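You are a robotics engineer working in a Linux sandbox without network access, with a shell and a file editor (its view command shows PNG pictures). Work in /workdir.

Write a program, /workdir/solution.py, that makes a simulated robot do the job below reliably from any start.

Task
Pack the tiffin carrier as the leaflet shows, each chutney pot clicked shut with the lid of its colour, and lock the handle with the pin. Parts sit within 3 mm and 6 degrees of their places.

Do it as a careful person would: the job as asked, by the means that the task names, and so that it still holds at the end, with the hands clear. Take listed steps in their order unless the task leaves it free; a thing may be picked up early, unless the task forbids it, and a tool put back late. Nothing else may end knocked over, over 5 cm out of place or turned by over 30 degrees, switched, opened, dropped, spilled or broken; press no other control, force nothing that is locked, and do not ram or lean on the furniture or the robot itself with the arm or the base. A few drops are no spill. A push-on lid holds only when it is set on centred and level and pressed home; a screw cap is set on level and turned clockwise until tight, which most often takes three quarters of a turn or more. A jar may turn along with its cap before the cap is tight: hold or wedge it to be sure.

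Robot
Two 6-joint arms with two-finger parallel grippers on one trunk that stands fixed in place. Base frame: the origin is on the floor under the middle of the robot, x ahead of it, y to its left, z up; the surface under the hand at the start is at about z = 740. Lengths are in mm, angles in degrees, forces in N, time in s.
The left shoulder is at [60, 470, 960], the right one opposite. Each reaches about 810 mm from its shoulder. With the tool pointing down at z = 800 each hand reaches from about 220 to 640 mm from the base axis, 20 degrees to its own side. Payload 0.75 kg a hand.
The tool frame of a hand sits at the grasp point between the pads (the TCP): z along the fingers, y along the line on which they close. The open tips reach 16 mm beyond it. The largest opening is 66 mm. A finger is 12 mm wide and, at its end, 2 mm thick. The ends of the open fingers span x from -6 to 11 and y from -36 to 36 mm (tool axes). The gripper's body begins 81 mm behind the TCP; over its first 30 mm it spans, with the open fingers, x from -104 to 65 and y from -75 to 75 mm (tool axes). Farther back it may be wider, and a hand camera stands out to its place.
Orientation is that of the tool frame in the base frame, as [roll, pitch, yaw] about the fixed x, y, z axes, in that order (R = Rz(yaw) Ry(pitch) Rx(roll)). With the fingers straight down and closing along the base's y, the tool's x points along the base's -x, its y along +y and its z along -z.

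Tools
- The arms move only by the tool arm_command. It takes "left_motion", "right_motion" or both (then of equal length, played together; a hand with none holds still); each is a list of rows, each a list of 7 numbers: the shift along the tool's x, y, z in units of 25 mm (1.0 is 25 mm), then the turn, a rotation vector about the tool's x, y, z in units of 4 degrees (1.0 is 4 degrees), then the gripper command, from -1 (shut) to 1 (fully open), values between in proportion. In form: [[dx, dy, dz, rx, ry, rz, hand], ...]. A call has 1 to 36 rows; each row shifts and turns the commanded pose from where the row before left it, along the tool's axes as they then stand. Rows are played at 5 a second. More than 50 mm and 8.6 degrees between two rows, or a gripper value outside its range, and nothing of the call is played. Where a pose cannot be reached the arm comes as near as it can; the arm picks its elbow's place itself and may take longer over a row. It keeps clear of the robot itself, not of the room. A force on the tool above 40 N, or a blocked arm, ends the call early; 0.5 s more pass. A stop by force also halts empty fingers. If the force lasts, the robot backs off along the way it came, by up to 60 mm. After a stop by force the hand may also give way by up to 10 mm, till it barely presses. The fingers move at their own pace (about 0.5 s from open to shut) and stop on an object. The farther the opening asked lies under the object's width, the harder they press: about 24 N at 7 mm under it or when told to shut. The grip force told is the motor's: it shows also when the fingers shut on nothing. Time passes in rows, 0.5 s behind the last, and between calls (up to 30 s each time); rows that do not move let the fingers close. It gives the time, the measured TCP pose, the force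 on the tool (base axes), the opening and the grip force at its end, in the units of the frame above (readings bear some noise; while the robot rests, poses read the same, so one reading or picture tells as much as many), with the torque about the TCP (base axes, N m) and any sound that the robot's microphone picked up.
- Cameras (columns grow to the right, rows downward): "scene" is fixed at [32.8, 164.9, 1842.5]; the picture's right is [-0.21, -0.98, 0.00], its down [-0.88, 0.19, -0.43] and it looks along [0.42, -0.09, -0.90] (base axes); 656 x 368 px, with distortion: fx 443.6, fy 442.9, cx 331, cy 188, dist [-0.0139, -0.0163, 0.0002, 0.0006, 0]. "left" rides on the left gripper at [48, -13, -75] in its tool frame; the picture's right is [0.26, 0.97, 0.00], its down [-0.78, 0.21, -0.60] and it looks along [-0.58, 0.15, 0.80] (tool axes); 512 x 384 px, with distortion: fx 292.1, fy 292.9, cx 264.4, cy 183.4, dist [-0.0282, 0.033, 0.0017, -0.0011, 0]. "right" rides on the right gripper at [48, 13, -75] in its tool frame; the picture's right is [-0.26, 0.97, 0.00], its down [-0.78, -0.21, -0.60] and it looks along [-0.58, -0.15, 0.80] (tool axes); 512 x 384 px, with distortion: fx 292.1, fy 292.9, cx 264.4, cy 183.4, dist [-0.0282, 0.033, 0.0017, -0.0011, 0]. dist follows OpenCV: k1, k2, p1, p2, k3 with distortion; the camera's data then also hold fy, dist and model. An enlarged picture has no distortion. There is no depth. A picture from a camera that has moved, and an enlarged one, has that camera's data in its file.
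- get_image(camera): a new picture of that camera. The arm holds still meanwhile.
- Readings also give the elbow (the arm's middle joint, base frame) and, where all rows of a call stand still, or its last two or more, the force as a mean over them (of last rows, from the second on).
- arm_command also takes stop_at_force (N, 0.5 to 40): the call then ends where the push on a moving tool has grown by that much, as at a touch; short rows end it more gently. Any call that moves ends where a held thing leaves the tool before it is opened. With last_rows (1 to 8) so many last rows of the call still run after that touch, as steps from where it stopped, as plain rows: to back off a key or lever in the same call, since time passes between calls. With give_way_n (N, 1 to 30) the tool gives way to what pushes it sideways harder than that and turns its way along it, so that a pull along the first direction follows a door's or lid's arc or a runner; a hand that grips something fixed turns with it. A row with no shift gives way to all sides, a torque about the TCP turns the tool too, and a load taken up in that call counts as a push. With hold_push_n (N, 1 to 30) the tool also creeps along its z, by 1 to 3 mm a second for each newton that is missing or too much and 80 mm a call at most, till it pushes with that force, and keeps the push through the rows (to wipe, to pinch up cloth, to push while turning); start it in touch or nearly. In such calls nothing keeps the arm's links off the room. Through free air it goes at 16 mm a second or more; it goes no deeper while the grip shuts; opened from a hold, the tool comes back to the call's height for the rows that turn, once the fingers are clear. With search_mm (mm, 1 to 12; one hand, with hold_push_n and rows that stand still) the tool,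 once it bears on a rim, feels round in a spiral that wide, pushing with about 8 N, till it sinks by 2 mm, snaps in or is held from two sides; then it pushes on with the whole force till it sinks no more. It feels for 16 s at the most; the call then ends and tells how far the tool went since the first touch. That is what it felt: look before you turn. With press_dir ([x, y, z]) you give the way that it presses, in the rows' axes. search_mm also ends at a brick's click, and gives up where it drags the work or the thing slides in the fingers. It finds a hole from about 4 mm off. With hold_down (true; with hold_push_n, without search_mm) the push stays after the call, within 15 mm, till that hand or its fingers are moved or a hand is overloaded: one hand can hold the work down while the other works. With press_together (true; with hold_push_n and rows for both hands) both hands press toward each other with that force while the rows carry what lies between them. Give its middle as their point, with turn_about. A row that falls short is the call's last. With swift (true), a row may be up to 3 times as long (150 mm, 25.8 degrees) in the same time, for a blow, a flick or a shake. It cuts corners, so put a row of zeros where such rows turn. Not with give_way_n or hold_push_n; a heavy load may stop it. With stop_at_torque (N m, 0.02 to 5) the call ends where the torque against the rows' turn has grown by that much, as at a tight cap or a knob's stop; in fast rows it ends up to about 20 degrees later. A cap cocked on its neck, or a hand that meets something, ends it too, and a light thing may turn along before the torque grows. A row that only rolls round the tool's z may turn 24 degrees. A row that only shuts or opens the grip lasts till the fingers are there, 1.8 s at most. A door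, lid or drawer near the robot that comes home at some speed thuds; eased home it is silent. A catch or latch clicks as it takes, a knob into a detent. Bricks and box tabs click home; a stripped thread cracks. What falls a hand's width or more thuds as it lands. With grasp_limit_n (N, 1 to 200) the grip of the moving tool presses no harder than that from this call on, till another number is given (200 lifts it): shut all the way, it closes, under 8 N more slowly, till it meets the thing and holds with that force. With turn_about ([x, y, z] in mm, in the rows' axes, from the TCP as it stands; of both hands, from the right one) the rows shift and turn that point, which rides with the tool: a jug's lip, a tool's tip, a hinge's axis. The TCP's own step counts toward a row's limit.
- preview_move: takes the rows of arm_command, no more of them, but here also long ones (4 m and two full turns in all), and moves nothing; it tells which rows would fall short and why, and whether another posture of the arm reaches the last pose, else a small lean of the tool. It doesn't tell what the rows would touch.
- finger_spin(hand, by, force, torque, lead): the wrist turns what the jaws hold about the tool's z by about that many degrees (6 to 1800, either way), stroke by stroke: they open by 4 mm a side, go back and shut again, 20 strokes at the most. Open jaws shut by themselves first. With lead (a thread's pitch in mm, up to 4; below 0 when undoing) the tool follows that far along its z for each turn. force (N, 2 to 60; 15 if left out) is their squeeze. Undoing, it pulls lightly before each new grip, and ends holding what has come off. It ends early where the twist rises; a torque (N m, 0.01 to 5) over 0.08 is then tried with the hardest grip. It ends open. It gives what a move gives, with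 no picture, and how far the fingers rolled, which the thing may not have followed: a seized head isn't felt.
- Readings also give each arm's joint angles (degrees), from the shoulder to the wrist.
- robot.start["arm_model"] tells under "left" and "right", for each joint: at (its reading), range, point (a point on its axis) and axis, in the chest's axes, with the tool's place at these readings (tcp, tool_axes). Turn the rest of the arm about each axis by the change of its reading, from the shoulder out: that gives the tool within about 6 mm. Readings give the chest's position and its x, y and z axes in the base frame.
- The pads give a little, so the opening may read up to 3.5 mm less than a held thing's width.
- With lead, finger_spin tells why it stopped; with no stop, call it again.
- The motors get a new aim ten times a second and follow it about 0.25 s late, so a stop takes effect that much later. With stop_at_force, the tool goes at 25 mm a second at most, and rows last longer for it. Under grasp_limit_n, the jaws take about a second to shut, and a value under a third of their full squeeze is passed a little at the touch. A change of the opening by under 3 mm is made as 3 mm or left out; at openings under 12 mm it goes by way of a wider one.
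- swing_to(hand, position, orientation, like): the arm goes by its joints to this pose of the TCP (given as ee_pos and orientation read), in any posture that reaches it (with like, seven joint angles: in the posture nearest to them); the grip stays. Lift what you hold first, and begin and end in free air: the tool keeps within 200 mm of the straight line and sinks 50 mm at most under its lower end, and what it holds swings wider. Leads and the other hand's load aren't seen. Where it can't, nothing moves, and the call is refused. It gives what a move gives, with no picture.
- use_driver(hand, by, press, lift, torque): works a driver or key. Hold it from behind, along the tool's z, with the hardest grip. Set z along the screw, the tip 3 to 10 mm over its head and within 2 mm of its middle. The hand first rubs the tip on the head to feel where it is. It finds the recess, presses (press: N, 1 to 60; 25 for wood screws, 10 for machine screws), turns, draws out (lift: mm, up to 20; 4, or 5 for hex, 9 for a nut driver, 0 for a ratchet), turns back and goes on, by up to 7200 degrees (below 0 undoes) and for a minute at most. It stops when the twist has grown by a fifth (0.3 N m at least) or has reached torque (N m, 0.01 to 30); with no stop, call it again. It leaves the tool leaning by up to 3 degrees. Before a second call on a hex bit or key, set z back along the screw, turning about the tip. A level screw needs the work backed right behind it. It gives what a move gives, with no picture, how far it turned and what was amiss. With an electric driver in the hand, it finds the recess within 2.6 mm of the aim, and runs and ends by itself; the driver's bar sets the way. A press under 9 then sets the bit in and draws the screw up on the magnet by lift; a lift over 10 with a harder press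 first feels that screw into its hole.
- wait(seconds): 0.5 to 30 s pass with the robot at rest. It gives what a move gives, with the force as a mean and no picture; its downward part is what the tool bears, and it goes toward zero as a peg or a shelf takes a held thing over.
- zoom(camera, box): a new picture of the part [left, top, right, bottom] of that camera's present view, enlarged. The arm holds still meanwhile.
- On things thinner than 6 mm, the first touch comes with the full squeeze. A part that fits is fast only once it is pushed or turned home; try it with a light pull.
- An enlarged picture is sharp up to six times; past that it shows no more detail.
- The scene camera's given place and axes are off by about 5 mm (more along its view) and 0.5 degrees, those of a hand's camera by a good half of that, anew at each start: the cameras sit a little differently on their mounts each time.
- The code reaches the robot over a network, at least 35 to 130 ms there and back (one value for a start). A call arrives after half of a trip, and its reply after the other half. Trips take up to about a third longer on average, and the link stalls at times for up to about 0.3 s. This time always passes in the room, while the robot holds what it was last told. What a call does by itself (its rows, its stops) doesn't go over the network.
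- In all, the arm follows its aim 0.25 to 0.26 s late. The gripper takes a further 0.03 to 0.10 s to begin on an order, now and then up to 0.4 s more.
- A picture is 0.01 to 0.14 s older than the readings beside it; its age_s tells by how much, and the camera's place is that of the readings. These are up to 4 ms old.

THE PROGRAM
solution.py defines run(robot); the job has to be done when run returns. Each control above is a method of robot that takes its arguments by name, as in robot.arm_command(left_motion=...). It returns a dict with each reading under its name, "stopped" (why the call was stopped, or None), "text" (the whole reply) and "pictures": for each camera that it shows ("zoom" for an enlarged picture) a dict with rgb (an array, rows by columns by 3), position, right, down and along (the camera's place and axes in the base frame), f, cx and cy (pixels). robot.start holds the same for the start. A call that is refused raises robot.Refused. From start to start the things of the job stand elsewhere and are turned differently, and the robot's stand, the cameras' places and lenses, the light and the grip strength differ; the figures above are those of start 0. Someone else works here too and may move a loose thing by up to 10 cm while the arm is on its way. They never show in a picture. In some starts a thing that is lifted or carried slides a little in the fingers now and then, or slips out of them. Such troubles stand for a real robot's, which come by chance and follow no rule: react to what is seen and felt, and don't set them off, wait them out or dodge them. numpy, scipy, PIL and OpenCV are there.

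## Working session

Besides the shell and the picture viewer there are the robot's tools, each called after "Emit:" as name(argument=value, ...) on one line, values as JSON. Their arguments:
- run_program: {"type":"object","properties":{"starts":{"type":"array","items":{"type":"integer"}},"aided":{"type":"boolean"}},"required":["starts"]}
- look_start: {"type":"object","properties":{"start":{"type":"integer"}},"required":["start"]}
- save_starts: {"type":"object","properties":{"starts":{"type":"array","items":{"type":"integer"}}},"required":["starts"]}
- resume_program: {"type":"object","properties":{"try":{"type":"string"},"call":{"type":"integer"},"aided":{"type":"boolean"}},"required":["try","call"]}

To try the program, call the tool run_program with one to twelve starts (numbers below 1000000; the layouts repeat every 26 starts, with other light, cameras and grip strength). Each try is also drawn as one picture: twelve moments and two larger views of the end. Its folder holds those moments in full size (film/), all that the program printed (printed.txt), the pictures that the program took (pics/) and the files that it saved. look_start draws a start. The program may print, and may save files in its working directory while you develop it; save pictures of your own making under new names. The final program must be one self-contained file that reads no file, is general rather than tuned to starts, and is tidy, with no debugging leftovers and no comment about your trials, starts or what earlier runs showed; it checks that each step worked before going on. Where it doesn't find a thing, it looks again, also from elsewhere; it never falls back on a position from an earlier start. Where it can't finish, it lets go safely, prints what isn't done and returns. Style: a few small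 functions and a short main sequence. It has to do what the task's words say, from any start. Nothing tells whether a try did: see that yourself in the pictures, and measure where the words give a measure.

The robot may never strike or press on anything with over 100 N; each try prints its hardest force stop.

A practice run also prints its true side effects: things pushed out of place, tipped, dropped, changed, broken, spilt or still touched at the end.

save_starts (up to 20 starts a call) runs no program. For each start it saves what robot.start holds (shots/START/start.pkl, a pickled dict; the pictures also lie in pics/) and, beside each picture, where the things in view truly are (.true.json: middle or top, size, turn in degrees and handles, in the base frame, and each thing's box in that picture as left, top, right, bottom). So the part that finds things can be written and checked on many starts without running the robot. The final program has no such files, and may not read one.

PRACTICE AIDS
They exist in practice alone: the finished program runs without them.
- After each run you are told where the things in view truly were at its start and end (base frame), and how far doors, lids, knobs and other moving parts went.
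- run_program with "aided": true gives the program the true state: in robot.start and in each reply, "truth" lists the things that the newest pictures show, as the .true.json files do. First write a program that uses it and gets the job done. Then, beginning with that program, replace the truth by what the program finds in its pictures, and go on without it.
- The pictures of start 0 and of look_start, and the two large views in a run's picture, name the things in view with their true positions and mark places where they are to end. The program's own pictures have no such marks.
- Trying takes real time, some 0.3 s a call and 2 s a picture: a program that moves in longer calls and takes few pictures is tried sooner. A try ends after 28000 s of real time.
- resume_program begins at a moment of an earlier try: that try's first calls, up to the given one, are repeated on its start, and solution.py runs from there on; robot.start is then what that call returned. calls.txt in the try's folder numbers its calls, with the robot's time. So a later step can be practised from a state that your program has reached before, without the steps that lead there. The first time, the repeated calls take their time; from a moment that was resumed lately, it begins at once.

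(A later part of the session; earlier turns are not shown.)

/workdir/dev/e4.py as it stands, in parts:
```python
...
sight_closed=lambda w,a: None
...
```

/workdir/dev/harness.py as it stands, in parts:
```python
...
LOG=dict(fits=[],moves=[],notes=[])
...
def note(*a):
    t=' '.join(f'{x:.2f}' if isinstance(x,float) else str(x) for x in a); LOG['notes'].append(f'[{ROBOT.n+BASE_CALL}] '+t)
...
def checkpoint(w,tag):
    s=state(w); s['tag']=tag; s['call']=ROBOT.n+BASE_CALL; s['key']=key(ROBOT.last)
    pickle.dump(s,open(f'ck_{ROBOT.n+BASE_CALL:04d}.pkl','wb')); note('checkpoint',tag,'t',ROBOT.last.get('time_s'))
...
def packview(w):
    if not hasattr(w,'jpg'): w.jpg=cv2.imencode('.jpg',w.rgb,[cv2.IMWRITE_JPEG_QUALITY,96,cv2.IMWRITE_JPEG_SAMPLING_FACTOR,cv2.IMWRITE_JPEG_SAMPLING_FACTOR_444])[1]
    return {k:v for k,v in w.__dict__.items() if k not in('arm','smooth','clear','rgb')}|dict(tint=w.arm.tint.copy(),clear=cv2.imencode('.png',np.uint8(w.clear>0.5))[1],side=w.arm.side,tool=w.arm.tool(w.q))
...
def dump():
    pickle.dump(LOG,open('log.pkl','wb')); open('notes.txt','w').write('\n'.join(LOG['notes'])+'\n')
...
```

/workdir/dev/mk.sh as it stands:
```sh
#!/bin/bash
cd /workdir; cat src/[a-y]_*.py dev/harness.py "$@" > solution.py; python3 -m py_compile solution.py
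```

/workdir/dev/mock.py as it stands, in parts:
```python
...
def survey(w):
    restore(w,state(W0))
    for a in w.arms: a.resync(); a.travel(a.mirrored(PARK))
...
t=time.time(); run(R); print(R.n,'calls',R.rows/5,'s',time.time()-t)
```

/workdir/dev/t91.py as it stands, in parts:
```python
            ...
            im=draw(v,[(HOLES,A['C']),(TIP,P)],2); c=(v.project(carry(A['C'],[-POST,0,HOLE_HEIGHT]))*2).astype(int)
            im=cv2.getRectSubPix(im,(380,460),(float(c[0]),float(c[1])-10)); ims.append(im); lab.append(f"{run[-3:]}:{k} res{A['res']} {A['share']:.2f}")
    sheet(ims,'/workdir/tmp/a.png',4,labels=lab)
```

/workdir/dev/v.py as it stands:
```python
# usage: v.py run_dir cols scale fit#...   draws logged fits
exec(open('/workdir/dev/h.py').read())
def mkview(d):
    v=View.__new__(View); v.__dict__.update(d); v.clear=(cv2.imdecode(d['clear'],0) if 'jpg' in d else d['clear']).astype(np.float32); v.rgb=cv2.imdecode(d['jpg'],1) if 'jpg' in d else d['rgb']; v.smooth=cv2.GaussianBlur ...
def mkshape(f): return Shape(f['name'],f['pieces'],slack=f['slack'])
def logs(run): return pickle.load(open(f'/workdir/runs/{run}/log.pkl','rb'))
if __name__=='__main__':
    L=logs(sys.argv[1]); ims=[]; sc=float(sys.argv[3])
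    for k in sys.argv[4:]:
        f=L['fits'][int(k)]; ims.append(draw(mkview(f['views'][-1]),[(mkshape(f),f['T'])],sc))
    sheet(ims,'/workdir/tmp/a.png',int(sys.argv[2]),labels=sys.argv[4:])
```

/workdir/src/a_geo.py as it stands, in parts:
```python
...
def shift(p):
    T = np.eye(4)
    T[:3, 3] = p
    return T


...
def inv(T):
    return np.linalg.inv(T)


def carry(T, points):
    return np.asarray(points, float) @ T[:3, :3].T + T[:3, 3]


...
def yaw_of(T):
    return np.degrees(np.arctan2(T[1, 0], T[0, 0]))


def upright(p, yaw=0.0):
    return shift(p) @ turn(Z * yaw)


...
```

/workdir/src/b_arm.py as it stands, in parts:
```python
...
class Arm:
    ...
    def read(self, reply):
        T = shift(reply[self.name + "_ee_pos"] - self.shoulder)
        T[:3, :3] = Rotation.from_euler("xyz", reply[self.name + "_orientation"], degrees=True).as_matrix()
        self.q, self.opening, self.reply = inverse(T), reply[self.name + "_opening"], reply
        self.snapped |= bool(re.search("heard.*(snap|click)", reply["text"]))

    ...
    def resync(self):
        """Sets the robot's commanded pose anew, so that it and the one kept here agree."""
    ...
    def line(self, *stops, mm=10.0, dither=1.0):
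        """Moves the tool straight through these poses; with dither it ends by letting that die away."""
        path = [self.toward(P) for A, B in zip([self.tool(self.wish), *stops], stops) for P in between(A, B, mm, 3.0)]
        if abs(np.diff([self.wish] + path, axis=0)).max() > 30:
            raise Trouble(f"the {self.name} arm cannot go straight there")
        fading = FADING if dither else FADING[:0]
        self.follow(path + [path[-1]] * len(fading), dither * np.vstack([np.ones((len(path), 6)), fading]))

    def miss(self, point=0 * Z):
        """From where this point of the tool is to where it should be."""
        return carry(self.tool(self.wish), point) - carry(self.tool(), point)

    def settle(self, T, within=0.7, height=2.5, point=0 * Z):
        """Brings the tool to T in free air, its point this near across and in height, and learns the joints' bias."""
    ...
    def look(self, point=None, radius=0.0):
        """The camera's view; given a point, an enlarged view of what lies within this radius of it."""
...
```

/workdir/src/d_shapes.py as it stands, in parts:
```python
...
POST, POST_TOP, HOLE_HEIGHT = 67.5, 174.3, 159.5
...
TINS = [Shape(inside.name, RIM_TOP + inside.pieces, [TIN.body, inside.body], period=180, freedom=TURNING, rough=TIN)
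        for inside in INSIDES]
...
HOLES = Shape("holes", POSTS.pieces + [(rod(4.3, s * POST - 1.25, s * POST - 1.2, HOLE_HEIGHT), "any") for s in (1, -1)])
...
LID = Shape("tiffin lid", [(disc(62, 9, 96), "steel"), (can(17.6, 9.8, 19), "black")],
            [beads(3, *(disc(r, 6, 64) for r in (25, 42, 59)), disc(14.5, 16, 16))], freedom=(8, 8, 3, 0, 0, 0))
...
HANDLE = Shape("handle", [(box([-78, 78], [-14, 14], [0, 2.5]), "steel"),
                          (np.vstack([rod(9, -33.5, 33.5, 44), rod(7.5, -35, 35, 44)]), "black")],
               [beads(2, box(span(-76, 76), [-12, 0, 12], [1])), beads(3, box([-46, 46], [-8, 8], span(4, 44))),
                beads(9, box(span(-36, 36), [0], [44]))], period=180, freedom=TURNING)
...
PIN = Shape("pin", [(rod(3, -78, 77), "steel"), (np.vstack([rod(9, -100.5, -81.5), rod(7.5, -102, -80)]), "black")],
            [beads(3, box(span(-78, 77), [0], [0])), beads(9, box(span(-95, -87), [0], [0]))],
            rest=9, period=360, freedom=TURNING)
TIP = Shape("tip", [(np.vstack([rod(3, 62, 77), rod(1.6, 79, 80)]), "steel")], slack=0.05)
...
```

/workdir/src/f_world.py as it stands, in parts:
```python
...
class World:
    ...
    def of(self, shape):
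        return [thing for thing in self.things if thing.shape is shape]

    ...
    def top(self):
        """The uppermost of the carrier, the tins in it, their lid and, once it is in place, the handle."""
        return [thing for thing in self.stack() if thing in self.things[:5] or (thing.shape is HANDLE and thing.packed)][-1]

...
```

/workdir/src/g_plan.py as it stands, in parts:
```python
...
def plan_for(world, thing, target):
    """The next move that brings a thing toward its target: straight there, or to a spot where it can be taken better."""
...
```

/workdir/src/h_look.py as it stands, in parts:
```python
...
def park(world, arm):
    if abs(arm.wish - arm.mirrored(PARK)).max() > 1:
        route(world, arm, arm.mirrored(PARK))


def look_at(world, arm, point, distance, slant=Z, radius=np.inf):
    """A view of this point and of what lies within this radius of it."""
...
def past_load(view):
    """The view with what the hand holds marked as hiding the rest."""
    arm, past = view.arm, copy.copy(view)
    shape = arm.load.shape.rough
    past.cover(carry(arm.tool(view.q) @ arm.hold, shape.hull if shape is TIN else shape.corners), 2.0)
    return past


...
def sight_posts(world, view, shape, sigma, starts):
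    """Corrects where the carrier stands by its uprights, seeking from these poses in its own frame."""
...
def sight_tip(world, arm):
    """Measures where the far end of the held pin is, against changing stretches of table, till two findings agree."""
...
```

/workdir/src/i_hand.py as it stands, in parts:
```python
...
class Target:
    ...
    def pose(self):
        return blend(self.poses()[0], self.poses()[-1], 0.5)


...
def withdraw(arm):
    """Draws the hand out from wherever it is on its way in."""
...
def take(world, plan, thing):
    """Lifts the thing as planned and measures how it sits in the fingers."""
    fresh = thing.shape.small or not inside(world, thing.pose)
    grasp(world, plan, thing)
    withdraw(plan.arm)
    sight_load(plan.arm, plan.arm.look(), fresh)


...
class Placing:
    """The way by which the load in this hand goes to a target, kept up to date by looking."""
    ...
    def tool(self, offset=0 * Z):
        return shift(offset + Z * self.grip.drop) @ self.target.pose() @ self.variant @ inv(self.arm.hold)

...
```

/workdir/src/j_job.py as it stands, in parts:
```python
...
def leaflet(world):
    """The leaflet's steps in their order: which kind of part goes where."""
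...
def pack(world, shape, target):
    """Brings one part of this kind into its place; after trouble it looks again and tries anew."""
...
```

View /workdir/tmp/a.png

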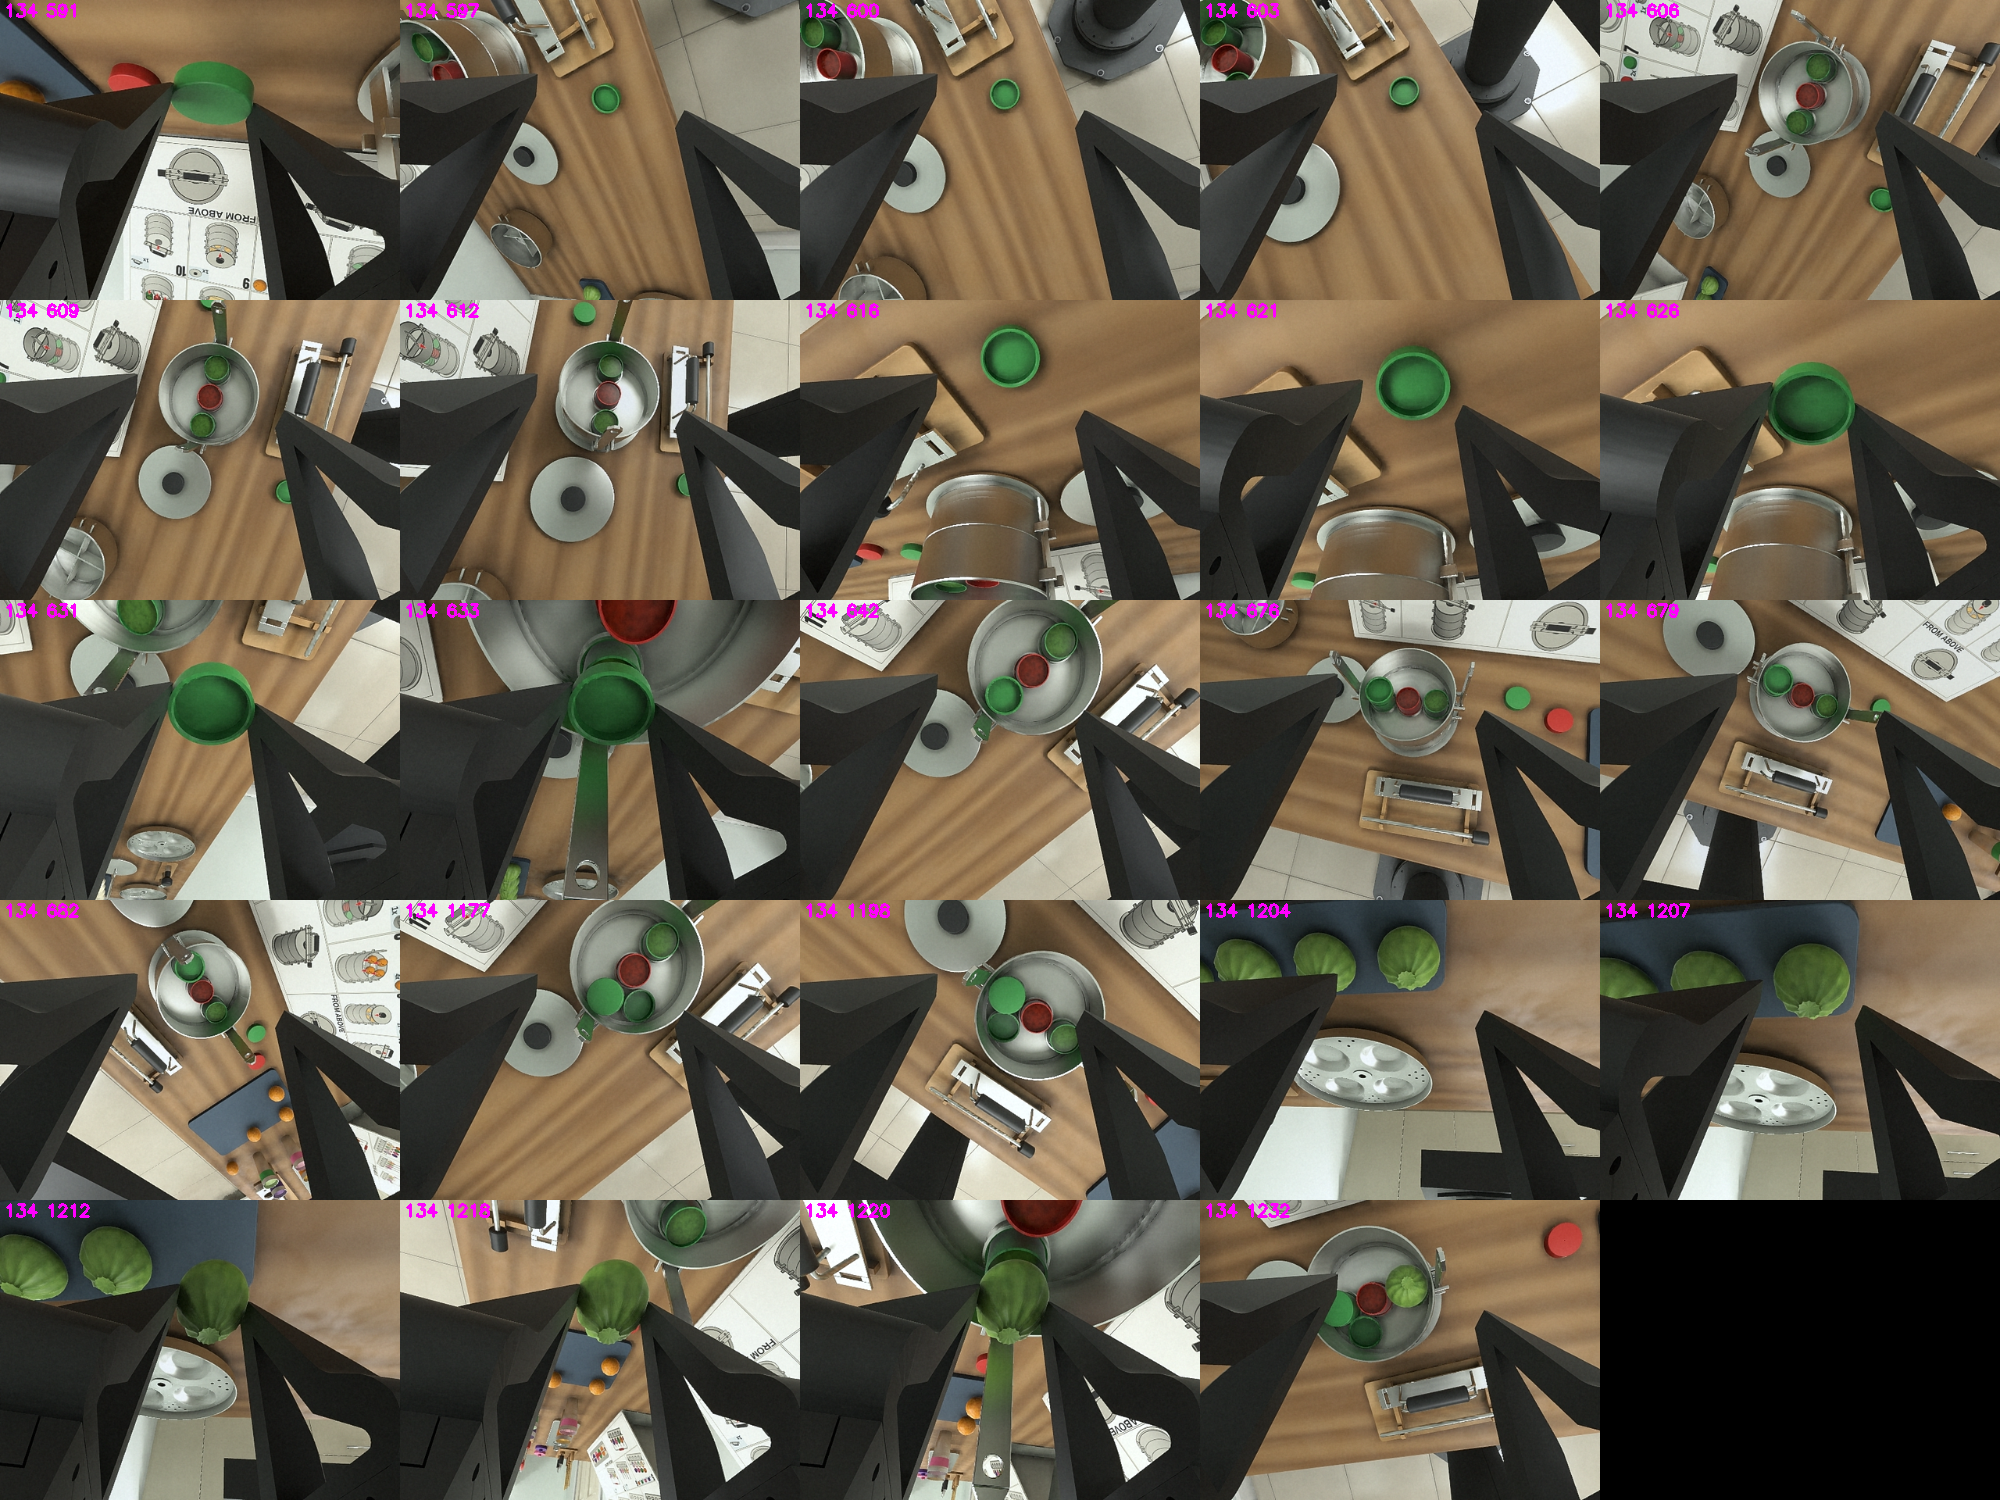

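```bash
cd /workdir; for d in runs/02[3-9]_* runs/032_*; do [ -f $d/notes.txt ] && awk -v d=${d#runs/} '/PLAN/{p=$0} /jaws 0.00/{j=$1} /left the tool|is not in the hand/{split(p,a," "); print d, a[3],a[4], "grip at",j,"slip at",$1, ($0~/left the tool/)?$8" "$9:"nothand"; f=1} /FOUND/&&f{print "      ",substr($0,1,70); f=0}' $d/notes.txt; done | paste - - | cut -c1-190 | head -50
```

```text
023_start2 ribbed tin grip at [78] slip at [84] in row	       [93] FOUND ribbed tin [336.4 278.2 741.2] [([338.0, 278.0, 764.0], 0)]
023_start2 ribbed tin grip at [111] slip at [117] in row	       [126] FOUND ribbed tin [256.1 292.1 740.1] [([257.0, 292.0, 764.0], 0)
023_start3 ribbed tin grip at [78] slip at [95] in row	       [106] FOUND ribbed tin [482.1 181.2 746. ] [([482.0, 177.0, 770.0], 0)
023_start3 laddoo left grip at [883] slip at [885] in row	       [894] FOUND laddoo [295.   21.9 756.7] [([293.0, 19.0, 756.0], 0), ([5
023_start3 laddoo left grip at [965] slip at [967] in row	       [976] FOUND laddoo [294.1  21.9 755.9] [([293.0, 19.0, 756.0], 0), ([5
023_start6 cheela roll grip at [137] slip at [140] in row	       [150] FOUND cheela roll [285.5  -8.3 754.2] [([320.0, -330.0, 753.0], 
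023_start6 laddoo left grip at [1027] slip at [1039] in row	       [1119] FOUND laddoo None [([455.0, 114.0, 850.0], 0), ([430.0, -332.0,
023_start6 laddoo left grip at [1163] slip at [1176] in row	       [1187] FOUND laddoo [483.7 156.9 871.2] [([453.0, 111.0, 850.0], 0), (
023_start6 laddoo left grip at [1252] slip at [1265] in row	023_start6 laddoo left grip at [1252] slip at [1271] in row
       [1281] FOUND laddoo [256.9 -45.8 758.4] [([453.0, 109.0, 850.0], 0), (	023_start6 laddoo left grip at [1493] slip at [1506] in row
023_start9 ribbed tin grip at [78] slip at [84] in row	       [93] FOUND ribbed tin [295.9 335.9 740.2] [([294.0, 335.0, 764.0], 0)]
023_start9 three-well tin grip at [325] slip at [331] in row	       [340] FOUND three-well tin [356.  439.4 740.7] [([355.0, 439.0, 764.0]
023_start9 laddoo right grip at [968] slip at [971] in row	       [980] FOUND laddoo [ 627.4 -319.9  756.6] [([536.0, 132.0, 850.0], 0),
025_start11 green pot grip at [348] slip at [351] in row	       [360] FOUND green pot [501.1  27.7 739.9] [([501.0, 22.0, 754.0], 0), 
025_start3 ribbed tin grip at [79] slip at [89] in row	       [99] FOUND ribbed tin [481.7 181.  746.1] [([482.0, 177.0, 770.0], 0)]
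025_start3 three-well tin grip at [577] slip at [589] in row	       [600] FOUND three-well tin [344.3 545.8 740.8] [([347.0, 543.0, 764.0]
025_start4 laddoo left grip at [889] slip at [896] in row	       [905] FOUND laddoo [550.5  74.  852.5] [([345.0, -408.0, 756.0], 0), (
025_start4 laddoo left grip at [928] slip at [935] in row	       [944] FOUND laddoo [551.2  72.4 852.5] [([345.0, -408.0, 756.0], 0), (
025_start4 laddoo left grip at [963] slip at [968] in row	       [977] FOUND laddoo [552.4  72.9 852.9] [([345.0, -408.0, 756.0], 0), (
028_start33 tiffin lid grip at [236] slip at [239] in row	       [248] FOUND tiffin lid [499.6 305.3 739.8] [([504.0, 306.0, 749.0], 0)
029_start78 laddoo right grip at [954] slip at [957] in row	       [966] FOUND laddoo [ 547.7 -308.4  764.9] [([501.0, 73.0, 850.0], 0), 
029_start80 green pot grip at [380] slip at [383] in row	       [393] FOUND green pot [367.5 -73.  739.3] [([367.0, -74.0, 754.0], 0),
029_start80 laddoo right grip at [861] slip at [864] in row	       [873] FOUND laddoo [ 334.6 -309.5  765.7] [([334.0, -311.0, 764.0], 0)
029_start84 ribbed tin grip at [79] slip at [86] in row	       [95] FOUND ribbed tin [336.6 329.2 739.6] [([345.0, 327.0, 764.0], 0)]
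029_start86 laddoo left grip at [804] slip at [807] in row	       [816] FOUND laddoo [269.5  63.1 756.7] [([506.0, 264.0, 850.0], 0), ([
029_start86 handle left grip at [916] slip at [919] in row	       [937] FOUND handle [496.9 -89.3 760.5] [([298.0, 210.0, 775.0], 89)]
029_start87 cheela roll grip at [286] slip at [292] in row	       [301] FOUND cheela roll [433.3 -39.6 753.2] [([477.0, 110.0, 763.0], 0
029_start90 ribbed tin grip at [78] slip at [84] in row	       [93] FOUND ribbed tin [371.8 332.4 740.5] [([370.0, 332.0, 764.0], 0)]
032_start130 pin right grip at [1188] slip at [1191] nothand	       [1280] FOUND pin None []
032_start134 green lid grip at [588] slip at [594] in row	       [603] FOUND green lid [366.5 201.4 739.5] [([524.0, 134.0, 805.0], 0),
032_start137 laddoo right grip at [921] slip at [924] in row	       [933] FOUND laddoo [ 735.2 -205.9  757.5] [([740.0, -206.0, 756.0], 18
```

```bash
cd /workdir/dev; sed -i 's/(380,460),(float(c\[0\]),float(c\[1\])-10)/(380,520),(float(c[0])+20,float(c[1])+110)/' t91.py; python3 t91.py 032_start133 032_start130:0 032_start135:0:1 032_start136:0
```

```text
(no output)
```

View /workdir/tmp/a.png

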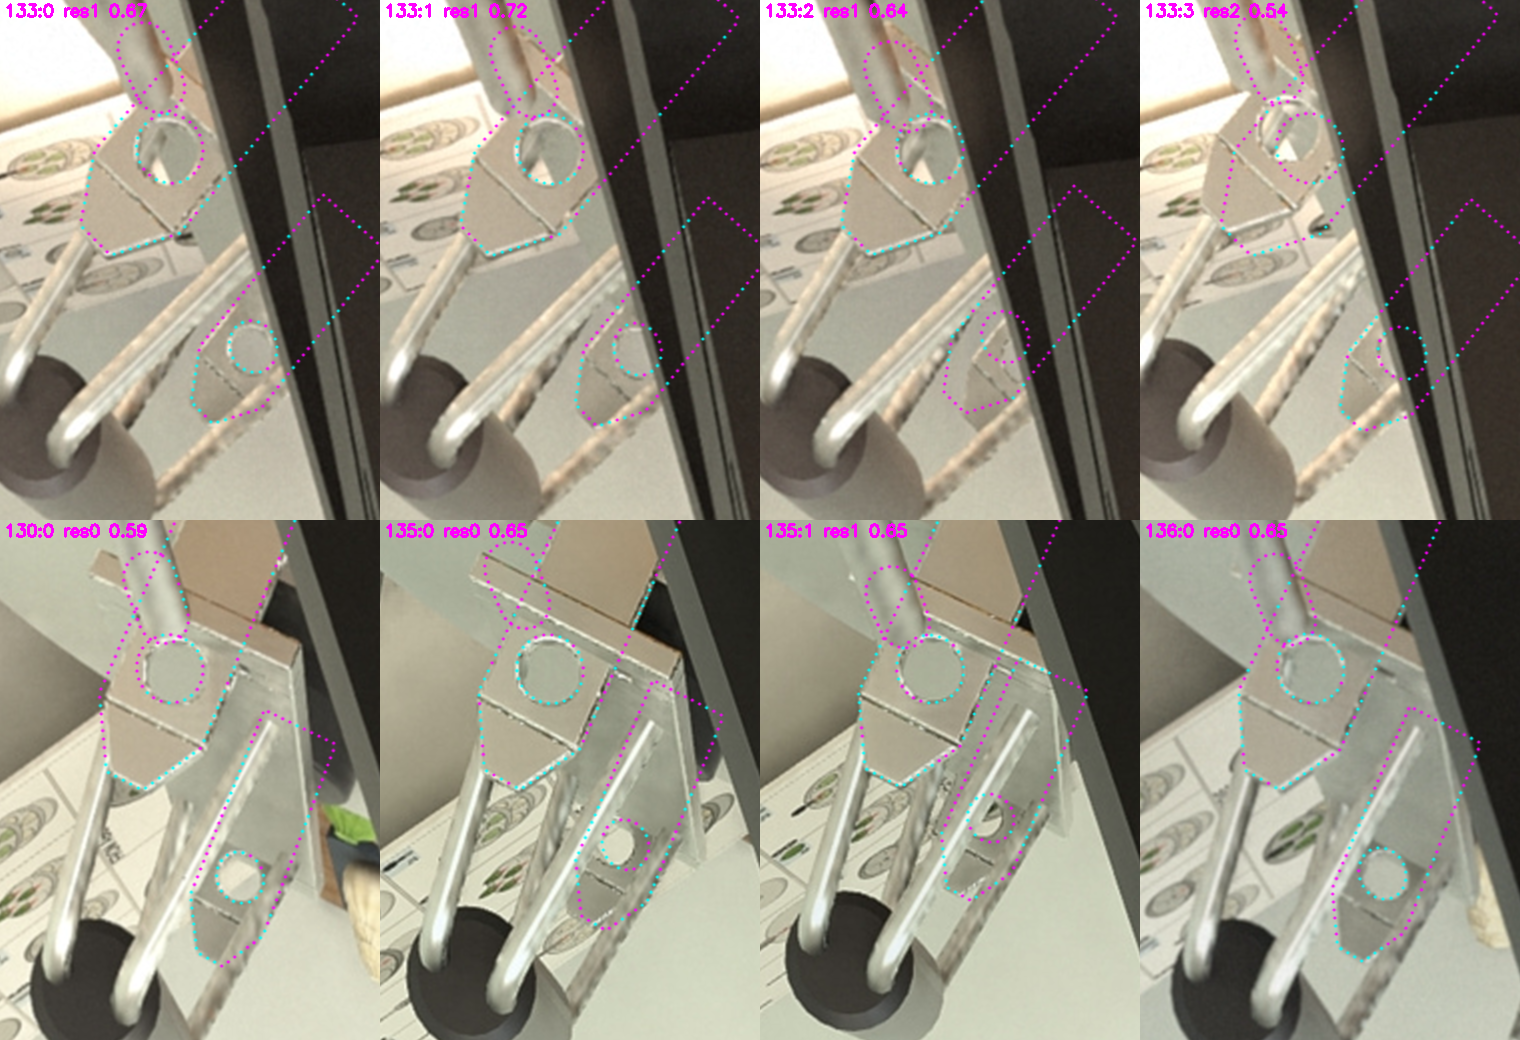

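```bash
cd /workdir; cat > dev/e5.py <<'EOF'
LOG['shots']=[]
def shot(w,arm,obs,tag,own=False):
    hole=carry(w.carrier.pose,[-POST,0,HOLE_HEIGHT]); vs=[obs.look(carry(w.carrier.pose,[-25,0,HOLE_HEIGHT]),85)]
    if own: vs.append(arm.look(hole,50))
    arm.read(ROBOT.wait(seconds=0.5)); T=ROBOT.last.get('truth') or []
    tr={t['name']:t for t in T if t['name'] in('tiffin pin','tiffin carrier')}
    LOG['shots'].append(dict(n=ROBOT.n,tag=tag,views=[packview(v) for v in vs],truth=tr,C=w.carrier.pose,top=w.top().pose,pin=arm.tool()@arm.hold,wish=arm.tool(arm.wish)@arm.hold,tool=arm.tool()))
    P=inv(w.carrier.pose)@arm.tool()@arm.hold; s=''
    if len(tr)==2:
        c,p=tr['tiffin carrier'],tr['tiffin pin']; yaw=c['yaw']+180*round((yaw_of(w.carrier.pose)-c['yaw'])/180)
        s=f"true mid {carry(inv(upright([*c['centre'][:2],740],yaw)),p['centre'])-Z*HOLE_HEIGHT} yaw {(p['yaw']+90-yaw+90)%180-90} tilt {p['tilt']} C {c['centre'][:2]} {c['yaw']}"
    note('SHOT',tag,'tip',carry(P,[80,0,0])-Z*HOLE_HEIGHT,'mid',carry(P,PIN.middle)-Z*HOLE_HEIGHT,s)
def trial(w,arm,obs,target,k):
    sight_tip(w,arm)
    placing=Placing(w,arm,target); (ahead,across),tip=target.pose()[:3,:2].T,carry(arm.hold,TIP.middle)
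    side=across*np.sign(across@(obs.shoulder-w.carrier.pose[:3,3])) if abs(across[0])<0.5 else across*-np.sign(across[0])
    arm.settle(placing.tool(-168*ahead),1.5,1.5,tip)
    look_at(w,obs,carry(w.carrier.pose,[-25,0,HOLE_HEIGHT]),290,Z+0.45*ahead+(1.3 if k%2==0 else 0.2)*side)
    view=past_load(arm.look(carry(w.carrier.pose,[-POST,0,HOLE_HEIGHT]),50))
    sight_posts(w,view,HOLES,[0.7,1.2,1,0,0,0.4],[shift(Y*y) for y in range(-4,5,2)])
    shot(w,arm,obs,f'{k} 168',True)
    lift=0.5 if k<1 else 3.5
    arm.settle(placing.tool(-163*ahead+lift*Z),0.7,0.7,tip); shot(w,arm,obs,f'{k} 163',True)
    if k>=1:
        arm.line(placing.tool(-154*ahead+lift*Z),mm=1.5); shot(w,arm,obs,f'{k} 154hi')
        arm.settle(placing.tool(-154*ahead),0.7,0.7,tip); shot(w,arm,obs,f'{k} 154',True)
    aside=0*Z
    for out,mm in ((154,1.5),(149,1.5),(145,1.5),(140,1.5),(131,3),(90,4),(50,4),(21,4),(15,1.5),(10,1.5),(5,1.5))[k>=1:]:
        arm.way=[placing.tool(offset+aside) for offset in placing.offsets]
        arm.line(placing.tool(aside-out*ahead),mm=mm); shot(w,arm,obs,f'{k} {out}',out==21)
        if arm.miss()@ahead>3: break
    note('RESULT',k,out,arm.miss()@ahead)
    withdraw(arm); shot(w,arm,obs,f'{k} back')
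    sight_closed(w,obs); park(w,obs)
def experiment(w,tag):
    if not tag: survey(w); checkpoint(w,'survey')
    carrier,ribbed,wells,quartered=w.things[:4]
    for shape,tg in leaflet(w):
        if shape in (*TINS,LID,HANDLE) and not w.of(shape)[0].packed: pack(w,shape,tg)
    w.packer.resync(); checkpoint(w,'closed'); WATCH[0]=True
    pin=w.of(PIN)[0]; plan=plan_for(w,pin,tg.pose()); arm=plan.arm; obs=w.helper if arm is w.packer else w.packer
    park(w,obs); sight_closed(w,arm); take(w,plan,pin)
    for k in range(3):
        trial(w,arm,obs,tg,k); dump()
EOF
dev/mk.sh dev/e5.py; cat dev/mock.py | head -70
```

```text
# smoke test: ideal arms, blind fits; argv: layout, chance of trouble
exec(open('/workdir/dev/h.py').read())
st,chance=int(sys.argv[1]),float(sys.argv[2]); rng=np.random.default_rng(int(sys.argv[3]) if len(sys.argv)>3 else 0)
class Fake:
    class Refused(Exception): pass
    def __init__(s):
        s.start=pickle.load(open('/workdir/shots/0/start.pkl','rb')); s.r={k:v for k,v in s.start.items() if k!='pictures'}; s.T={}; s.n=0; s.rows=0
    def put(s,h,T):
        a=W.arms[h=='right']; s.T[h]=T; q=inverse(T)
        assert np.isfinite(q).all()
        M=forward(q+sag(q)); s.r[h+'_ee_pos']=M[:3,3]+a.shoulder; s.r[h+'_orientation']=Rotation.from_matrix(M[:3,:3]).as_euler('xyz',degrees=True); s.r['stopped']=None; s.n+=1
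        s.r['text']='heard: snap' if sys._getframe(3).f_code.co_name=='press' else ''
        return dict(s.r)
    def swing_to(s,hand,position,like,orientation):
        T=shift(position-W.arms[hand=='right'].shoulder); T[:3,:3]=Rotation.from_euler('xyz',orientation,degrees=True).as_matrix(); return s.put(hand,T)
    def arm_command(s,left_motion=None,right_motion=None,**o):
        h='left' if left_motion else 'right'; T=s.T[h]; rows=left_motion or right_motion; assert len(rows)<=36; s.rows+=len(rows)+2.5
        for r in np.array(rows):
            if np.linalg.norm(r[:3])*25>50 or np.linalg.norm(r[3:6])*4>8.6: print('REFUSED',r); raise s.Refused('row')
            T=T@shift(r[:3]*25)@turn(r[3:6]*4)
        s.r[h+'_opening']=max((r[6]+1)*33,30); out=s.put(h,T)
        if W.arms[h=='right'].load and rng.random()<chance/3: out['stopped']='slip'
        return out
    def zoom(s,camera,box): s.n+=1; return dict(pictures=dict(zoom=dict(rgb=np.zeros((384,512,3),np.uint8),f=292.,cx=256,cy=192)))
R=Fake(); W0=layout(st); _World=World
def World(r):
    global W; W=_World(r); return W
def survey(w):
    restore(w,state(W0))
    for a in w.arms: a.resync(); a.travel(a.mirrored(PARK))
_fit=fit
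def fit(views,shape,T,*a,**k):
    _fit(views[:1],shape,T,*a,**k) if rng.random()<0.1 else 0
    return T,(0.0 if rng.random()<chance else 1.0)
LAST={}; _fa=find_again
def find_again(w,th): LAST[th]=th.pose if th.pose is not None else LAST[th]; _fa(w,th)
def identify(w,views):
    for t,p in LAST.items():
        if t.pose is None: t.pose=upright([*p[:2,3],TABLE+t.shape.rest],yaw_of(p)) if not inside(w,p) else t.home
def find_fallen(views,shape): t=W.of(shape)[0]; return t.home if t.home is not None else LAST[t]
likeness=lambda c,cue,_l=likeness: _l(c,cue) if c.ndim>2 or len(c)!=104 else (np.arange(104)>50)*1.0
t=time.time(); run(R); print(R.n,'calls',R.rows/5,'s',time.time()-t)
```

Emit:
run_program(starts=[130,133,135,136,137,138], aided=true)

```text
start 130: the program ran to its end; ended at 1104 s after 402 calls; force stops 0; side effects: tf pin is still touched; picture: runs/033_start130/film.png
truly, at the start (base frame, mm): tiffin carrier middle [545.0, 80.0, 827.0], turned -90.0 degrees; ribbed tin middle [397.0, 255.0, 764.0], turned 171.0 degrees; three well tin middle [407.0, 454.0, 764.0], turned -120.0 degrees; quartered tin middle [625.0, 411.0, 764.0], turned -175.0 degrees; cheela roll middle [713.0, -301.0, 753.0], turned -41.0 degrees; cheela roll middle [521.0, -383.0, 753.0], turned 14.0 degrees; cheela roll middle [503.0, -182.0, 761.0], turned -91.0 degrees; laddoo middle [385.0, -310.0, 764.0], turned -90.0 degrees; laddoo middle [330.0, -128.0, 756.0], turned -4.0 degrees; laddoo middle [555.0, -310.0, 764.0], turned -90.0 degrees; laddoo middle [562.0, -226.0, 764.0], turned -90.0 degrees; green chutney pot middle [493.0, -45.0, 753.0], turned 96.0 degrees; red chutney pot middle [408.0, -68.0, 753.0], turned 149.0 degrees; green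 chutney pot middle [317.0, -278.0, 753.0], turned 2.0 degrees; tiffin lid middle [562.0, 246.0, 749.0], turned -87.0 degrees; carrying handle middle [410.0, 59.0, 786.0], turned -90.0 degrees
truly, at the end (base frame, mm): tiffin carrier middle [525.0, 96.0, 827.0], turned -92.0 degrees; ribbed tin middle [525.0, 97.0, 770.0], turned -92.0 degrees; three well tin middle [525.0, 97.0, 812.0], turned 87.0 degrees; quartered tin middle [525.0, 97.0, 854.0], turned -92.0 degrees; cheela roll middle [713.0, -301.0, 753.0], turned -41.0 degrees; cheela roll middle [521.0, -383.0, 753.0], turned 14.0 degrees; cheela roll middle [503.0, -182.0, 761.0], turned -91.0 degrees; laddoo middle [385.0, -310.0, 764.0], turned -90.0 degrees; laddoo middle [330.0, -128.0, 756.0], turned -4.0 degrees; laddoo middle [555.0, -310.0, 764.0], turned -90.0 degrees; green chutney pot middle [493.0, -45.0, 753.0], turned 96.0 degrees; red chutney pot middle [408.0, -68.0, 753.0], turned 149.0 degrees; green chutney pot middle [317.0, -278.0, 753.0], turned 2.0 degrees; tiffin lid middle [525.0, 97.0, 881.0], turned -79.0 degrees; carrying handle middle [525.0, 97.0, 917.0], turned -93.0 degrees; tiffin pin middle [518.0, -82.0, 898.0], turned -180.0 degrees
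calls 402 real 1253 cpu 52

start 133: the program ran to its end; ended at 917 s after 347 calls; force stops 0; side effects: tf pin is still touched; picture: runs/033_start133/film.png
truly, at the start (base frame, mm): tiffin carrier middle [481.0, 177.0, 827.0], turned -88.0 degrees; ribbed tin middle [364.0, 365.0, 764.0], turned -90.0 degrees; three well tin middle [335.0, 547.0, 764.0], turned -94.0 degrees; quartered tin middle [540.0, 536.0, 764.0], turned 35.0 degrees; cheela roll middle [552.0, -40.0, 753.0], turned -109.0 degrees; cheela roll middle [358.0, -109.0, 761.0], turned 170.0 degrees; cheela roll middle [301.0, -181.0, 761.0], turned -153.0 degrees; laddoo middle [332.0, -280.0, 756.0], turned 40.0 degrees; laddoo middle [588.0, -117.0, 756.0], turned 126.0 degrees; laddoo middle [505.0, -210.0, 764.0], turned -90.0 degrees; laddoo middle [637.0, -263.0, 756.0], turned -77.0 degrees; green chutney pot middle [413.0, 55.0, 753.0], turned 3.0 degrees; red chutney pot middle [478.0, 56.0, 753.0], turned 98.0 degrees; green chutney pot middle [319.0, -28.0, 753.0], turned -161.0 degrees; tiffin lid middle [507.0, 354.0, 749.0], turned -87.0 degrees; carrying handle middle [339.0, 157.0, 786.0], turned -92.0 degrees
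truly, at the end (base frame, mm): tiffin carrier middle [481.0, 177.0, 827.0], turned -88.0 degrees; ribbed tin middle [481.0, 176.0, 770.0], turned -88.0 degrees; three well tin middle [481.0, 176.0, 812.0], turned 92.0 degrees; quartered tin middle [481.0, 177.0, 854.0], turned -88.0 degrees; cheela roll middle [552.0, -40.0, 753.0], turned -109.0 degrees; cheela roll middle [358.0, -109.0, 761.0], turned 170.0 degrees; laddoo middle [332.0, -280.0, 756.0], turned 40.0 degrees; laddoo middle [588.0, -117.0, 756.0], turned 126.0 degrees; laddoo middle [505.0, -210.0, 764.0], turned -90.0 degrees; laddoo middle [637.0, -263.0, 756.0], turned -77.0 degrees; green chutney pot middle [413.0, 55.0, 753.0], turned 3.0 degrees; red chutney pot middle [478.0, 56.0, 753.0], turned 98.0 degrees; green chutney pot middle [319.0, -28.0, 753.0], turned -161.0 degrees; tiffin lid middle [482.0, 177.0, 881.0], turned -95.0 degrees; carrying handle middle [480.0, 177.0, 917.0], turned -88.0 degrees; tiffin pin middle [341.0, 208.0, 798.0], turned -33.0 degrees
EXC the pin's tip is not to be seen
calls 347 real 1019 cpu 49

start 135: the program ran to its end; ended at 1104 s after 428 calls; force stops 0; side effects: tf pin is still touched; picture: runs/033_start135/film.png
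truly, at the start (base frame, mm): tiffin carrier middle [507.0, 126.0, 827.0], turned -95.0 degrees; ribbed tin middle [362.0, 327.0, 764.0], turned 0.0 degrees; three well tin middle [361.0, 506.0, 764.0], turned 115.0 degrees; quartered tin middle [617.0, 501.0, 764.0], turned -151.0 degrees; cheela roll middle [508.0, -5.0, 753.0], turned 136.0 degrees; cheela roll middle [394.0, -155.0, 761.0], turned -145.0 degrees; cheela roll middle [492.0, -100.0, 757.0], turned 139.0 degrees; laddoo middle [688.0, -167.0, 756.0], turned -34.0 degrees; laddoo middle [556.0, -345.0, 756.0], turned 48.0 degrees; laddoo middle [577.0, -258.0, 756.0], turned 180.0 degrees; laddoo middle [512.0, -176.0, 764.0], turned -90.0 degrees; green chutney pot middle [411.0, -23.0, 753.0], turned 80.0 degrees; red chutney pot middle [597.0, -170.0, 753.0], turned 149.0 degrees; green chutney pot middle [340.0, -83.0, 753.0], turned -98.0 degrees; tiffin lid middle [518.0, 302.0, 749.0], turned -90.0 degrees; carrying handle middle [361.0, 105.0, 786.0], turned -104.0 degrees
truly, at the end (base frame, mm): tiffin carrier middle [507.0, 126.0, 827.0], turned -94.0 degrees; ribbed tin middle [507.0, 127.0, 770.0], turned -94.0 degrees; three well tin middle [508.0, 127.0, 812.0], turned 86.0 degrees; quartered tin middle [507.0, 127.0, 854.0], turned -95.0 degrees; cheela roll middle [508.0, -5.0, 753.0], turned 136.0 degrees; cheela roll middle [394.0, -155.0, 761.0], turned -145.0 degrees; cheela roll middle [492.0, -100.0, 757.0], turned 139.0 degrees; laddoo middle [688.0, -167.0, 756.0], turned -34.0 degrees; laddoo middle [556.0, -345.0, 756.0], turned 48.0 degrees; laddoo middle [512.0, -176.0, 764.0], turned -90.0 degrees; green chutney pot middle [411.0, -23.0, 753.0], turned 80.0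 degrees; green chutney pot middle [340.0, -83.0, 753.0], turned -98.0 degrees; tiffin lid middle [506.0, 127.0, 881.0], turned -104.0 degrees; carrying handle middle [506.0, 127.0, 917.0], turned -94.0 degrees; tiffin pin middle [494.0, -52.0, 899.0], turned 179.0 degrees; green pot lid middle [539.0, -76.0, 745.0], turned -83.0 degrees
calls 428 real 1317 cpu 51

start 136: the program ran to its end; ended at 1284 s after 484 calls; force stops 0; side effects: tf pin is still touched; picture: runs/033_start136/film.png
truly, at the start (base frame, mm): tiffin carrier middle [482.0, 139.0, 827.0], turned -90.0 degrees; ribbed tin middle [345.0, 326.0, 764.0], turned -54.0 degrees; three well tin middle [370.0, 518.0, 764.0], turned -88.0 degrees; quartered tin middle [693.0, 412.0, 764.0], turned -7.0 degrees; cheela roll middle [421.0, -164.0, 761.0], turned -38.0 degrees; cheela roll middle [505.0, -181.0, 761.0], turned -7.0 degrees; laddoo middle [326.0, -255.0, 764.0], turned -91.0 degrees; laddoo middle [430.0, -332.0, 756.0], turned -67.0 degrees; laddoo middle [445.0, -66.0, 756.0], turned 78.0 degrees; laddoo middle [610.0, -211.0, 756.0], turned -93.0 degrees; green chutney pot middle [330.0, -60.0, 753.0], turned -80.0 degrees; red chutney pot middle [388.0, -38.0, 753.0], turned -78.0 degrees; green chutney pot middle [458.0, 13.0, 753.0], turned 84.0 degrees; tiffin lid middle [518.0, 302.0, 749.0], turned -90.0 degrees; carrying handle middle [360.0, 109.0, 786.0], turned -90.0 degrees; tiffin pin middle [311.0, 109.0, 763.0], turned 0.0 degrees
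truly, at the end (base frame, mm): tiffin carrier middle [484.0, 138.0, 827.0], turned -88.0 degrees; ribbed tin middle [483.0, 139.0, 770.0], turned -89.0 degrees; three well tin middle [482.0, 139.0, 812.0], turned 92.0 degrees; quartered tin middle [483.0, 139.0, 854.0], turned -88.0 degrees; cheela roll middle [320.0, -330.0, 753.0], turned -10.0 degrees; cheela roll middle [421.0, -164.0, 761.0], turned -38.0 degrees; cheela roll middle [505.0, -181.0, 761.0], turned -7.0 degrees; laddoo middle [430.0, -332.0, 756.0], turned -67.0 degrees; laddoo middle [445.0, -66.0, 756.0], turned 78.0 degrees; laddoo middle [610.0, -211.0, 756.0], turned -93.0 degrees; green chutney pot middle [330.0, -60.0, 753.0], turned -80.0 degrees; red chutney pot middle [388.0, -38.0, 753.0], turned -78.0 degrees; green chutney pot middle [458.0, 13.0, 753.0], turned 84.0 degrees; tiffin lid middle [483.0, 139.0, 881.0], turned -167.0 degrees; carrying handle middle [483.0, 139.0, 917.0], turned -88.0 degrees; tiffin pin middle [489.0, -44.0, 899.0], turned -179.0 degrees
calls 484 real 1492 cpu 54

start 137: the program ran to its end; ended at 1413 s after 530 calls; force stops 0; side effects: tf pin is still touched; picture: runs/033_start137/film.png
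truly, at the start (base frame, mm): tiffin carrier middle [482.0, 116.0, 827.0], turned -88.0 degrees; ribbed tin middle [348.0, 304.0, 764.0], turned -88.0 degrees; three well tin middle [369.0, 494.0, 764.0], turned 3.0 degrees; quartered tin middle [633.0, 494.0, 764.0], turned -59.0 degrees; cheela roll middle [311.0, -103.0, 753.0], turned 172.0 degrees; cheela roll middle [267.0, -295.0, 753.0], turned -90.0 degrees; cheela roll middle [444.0, -324.0, 753.0], turned 23.0 degrees; laddoo middle [705.0, -185.0, 756.0], turned 163.0 degrees; laddoo middle [600.0, -115.0, 756.0], turned 88.0 degrees; laddoo middle [309.0, -375.0, 756.0], turned -136.0 degrees; laddoo middle [512.0, -176.0, 764.0], turned -90.0 degrees; green chutney pot middle [541.0, -69.0, 753.0], turned 147.0 degrees; red chutney pot middle [296.0, -21.0, 753.0], turned 92.0 degrees; green chutney pot middle [475.0, -65.0, 753.0], turned 49.0 degrees; tiffin lid middle [506.0, 305.0, 749.0], turned -91.0 degrees; carrying handle middle [357.0, 100.0, 786.0], turned -96.0 degrees
truly, at the end (base frame, mm): tiffin carrier middle [482.0, 115.0, 827.0], turned -89.0 degrees; ribbed tin middle [482.0, 117.0, 770.0], turned -88.0 degrees; three well tin middle [481.0, 117.0, 812.0], turned -89.0 degrees; quartered tin middle [481.0, 116.0, 854.0], turned -89.0 degrees; cheela roll middle [311.0, -103.0, 753.0], turned 172.0 degrees; cheela roll middle [267.0, -295.0, 753.0], turned -90.0 degrees; laddoo middle [705.0, -185.0, 756.0], turned 163.0 degrees; laddoo middle [600.0, -115.0, 756.0], turned 88.0 degrees; laddoo middle [309.0, -375.0, 756.0], turned -136.0 degrees; green chutney pot middle [541.0, -69.0, 753.0], turned 147.0 degrees; red chutney pot middle [296.0, -21.0, 753.0], turned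 92.0 degrees; green chutney pot middle [475.0, -65.0, 753.0], turned 49.0 degrees; tiffin lid middle [480.0, 116.0, 881.0], turned -30.0 degrees; carrying handle middle [482.0, 114.0, 917.0], turned -89.0 degrees; tiffin pin middle [494.0, -65.0, 891.0], turned 162.0 degrees; green pot lid middle [408.0, -74.0, 745.0], turned 18.0 degrees
calls 530 real 1657 cpu 68

start 138: the program ran to its end; ended at 887 s after 329 calls; force stops 0; side effects: tf pin is still touched; picture: runs/033_start138/film.png
truly, at the start (base frame, mm): tiffin carrier middle [479.0, 241.0, 827.0], turned -94.0 degrees; ribbed tin middle [356.0, 415.0, 764.0], turned -87.0 degrees; three well tin middle [362.0, 628.0, 764.0], turned -91.0 degrees; quartered tin middle [549.0, 579.0, 764.0], turned 91.0 degrees; cheela roll middle [362.0, -251.0, 753.0], turned 36.0 degrees; cheela roll middle [403.0, -145.0, 761.0], turned -170.0 degrees; cheela roll middle [469.0, -82.0, 761.0], turned 19.0 degrees; laddoo middle [305.0, -165.0, 764.0], turned -91.0 degrees; laddoo middle [529.0, 16.0, 756.0], turned 174.0 degrees; laddoo middle [475.0, -169.0, 764.0], turned -91.0 degrees; laddoo middle [458.0, 26.0, 756.0], turned 111.0 degrees; green chutney pot middle [394.0, 21.0, 753.0], turned -89.0 degrees; red chutney pot middle [340.0, 63.0, 753.0], turned -104.0 degrees; green chutney pot middle [273.0, 26.0, 753.0], turned -32.0 degrees; tiffin lid middle [518.0, 402.0, 749.0], turned -90.0 degrees; carrying handle middle [344.0, 216.0, 786.0], turned -87.0 degrees
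truly, at the end (base frame, mm): tiffin carrier middle [477.0, 241.0, 827.0], turned -94.0 degrees; ribbed tin middle [477.0, 241.0, 770.0], turned -93.0 degrees; three well tin middle [477.0, 241.0, 812.0], turned 87.0 degrees; quartered tin middle [477.0, 240.0, 854.0], turned -93.0 degrees; cheela roll middle [362.0, -251.0, 753.0], turned 36.0 degrees; cheela roll middle [469.0, -82.0, 761.0], turned 19.0 degrees; laddoo middle [305.0, -165.0, 764.0], turned -91.0 degrees; laddoo middle [529.0, 16.0, 756.0], turned 174.0 degrees; laddoo middle [475.0, -169.0, 764.0], turned -91.0 degrees; laddoo middle [458.0, 26.0, 756.0], turned 111.0 degrees; green chutney pot middle [394.0, 21.0, 753.0], turned -89.0 degrees; red chutney pot middle [340.0, 63.0, 753.0], turned -104.0 degrees; tiffin lid middle [477.0, 241.0, 882.0], turned -113.0 degrees; carrying handle middle [476.0, 242.0, 918.0], turned -94.0 degrees; tiffin pin middle [470.0, 57.0, 898.0], turned 176.0 degrees; green pot lid middle [546.0, 89.0, 745.0], turned 105.0 degrees
EXC pose, CLOSED.middle), 240)
  File "solution.py", line 1223, in look_at
    return arm.look(point, radius)
           ~~~~~~~~^^^^^^^^^^^^^^^
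  File "solution.py", line 1894, in look
    v=_look(self,*a); packview(v); return v
  File "solution.py", line 297, in look
    reply = self.robot.zoom(camera=self.name, box=[int(round(edge)) for edge in (*(centre - half), *(centre + half))])
                                                       ~~~~~^^^^^^
ValueError: cannot convert float NaN to integer

calls 329 real 873 cpu 52
```

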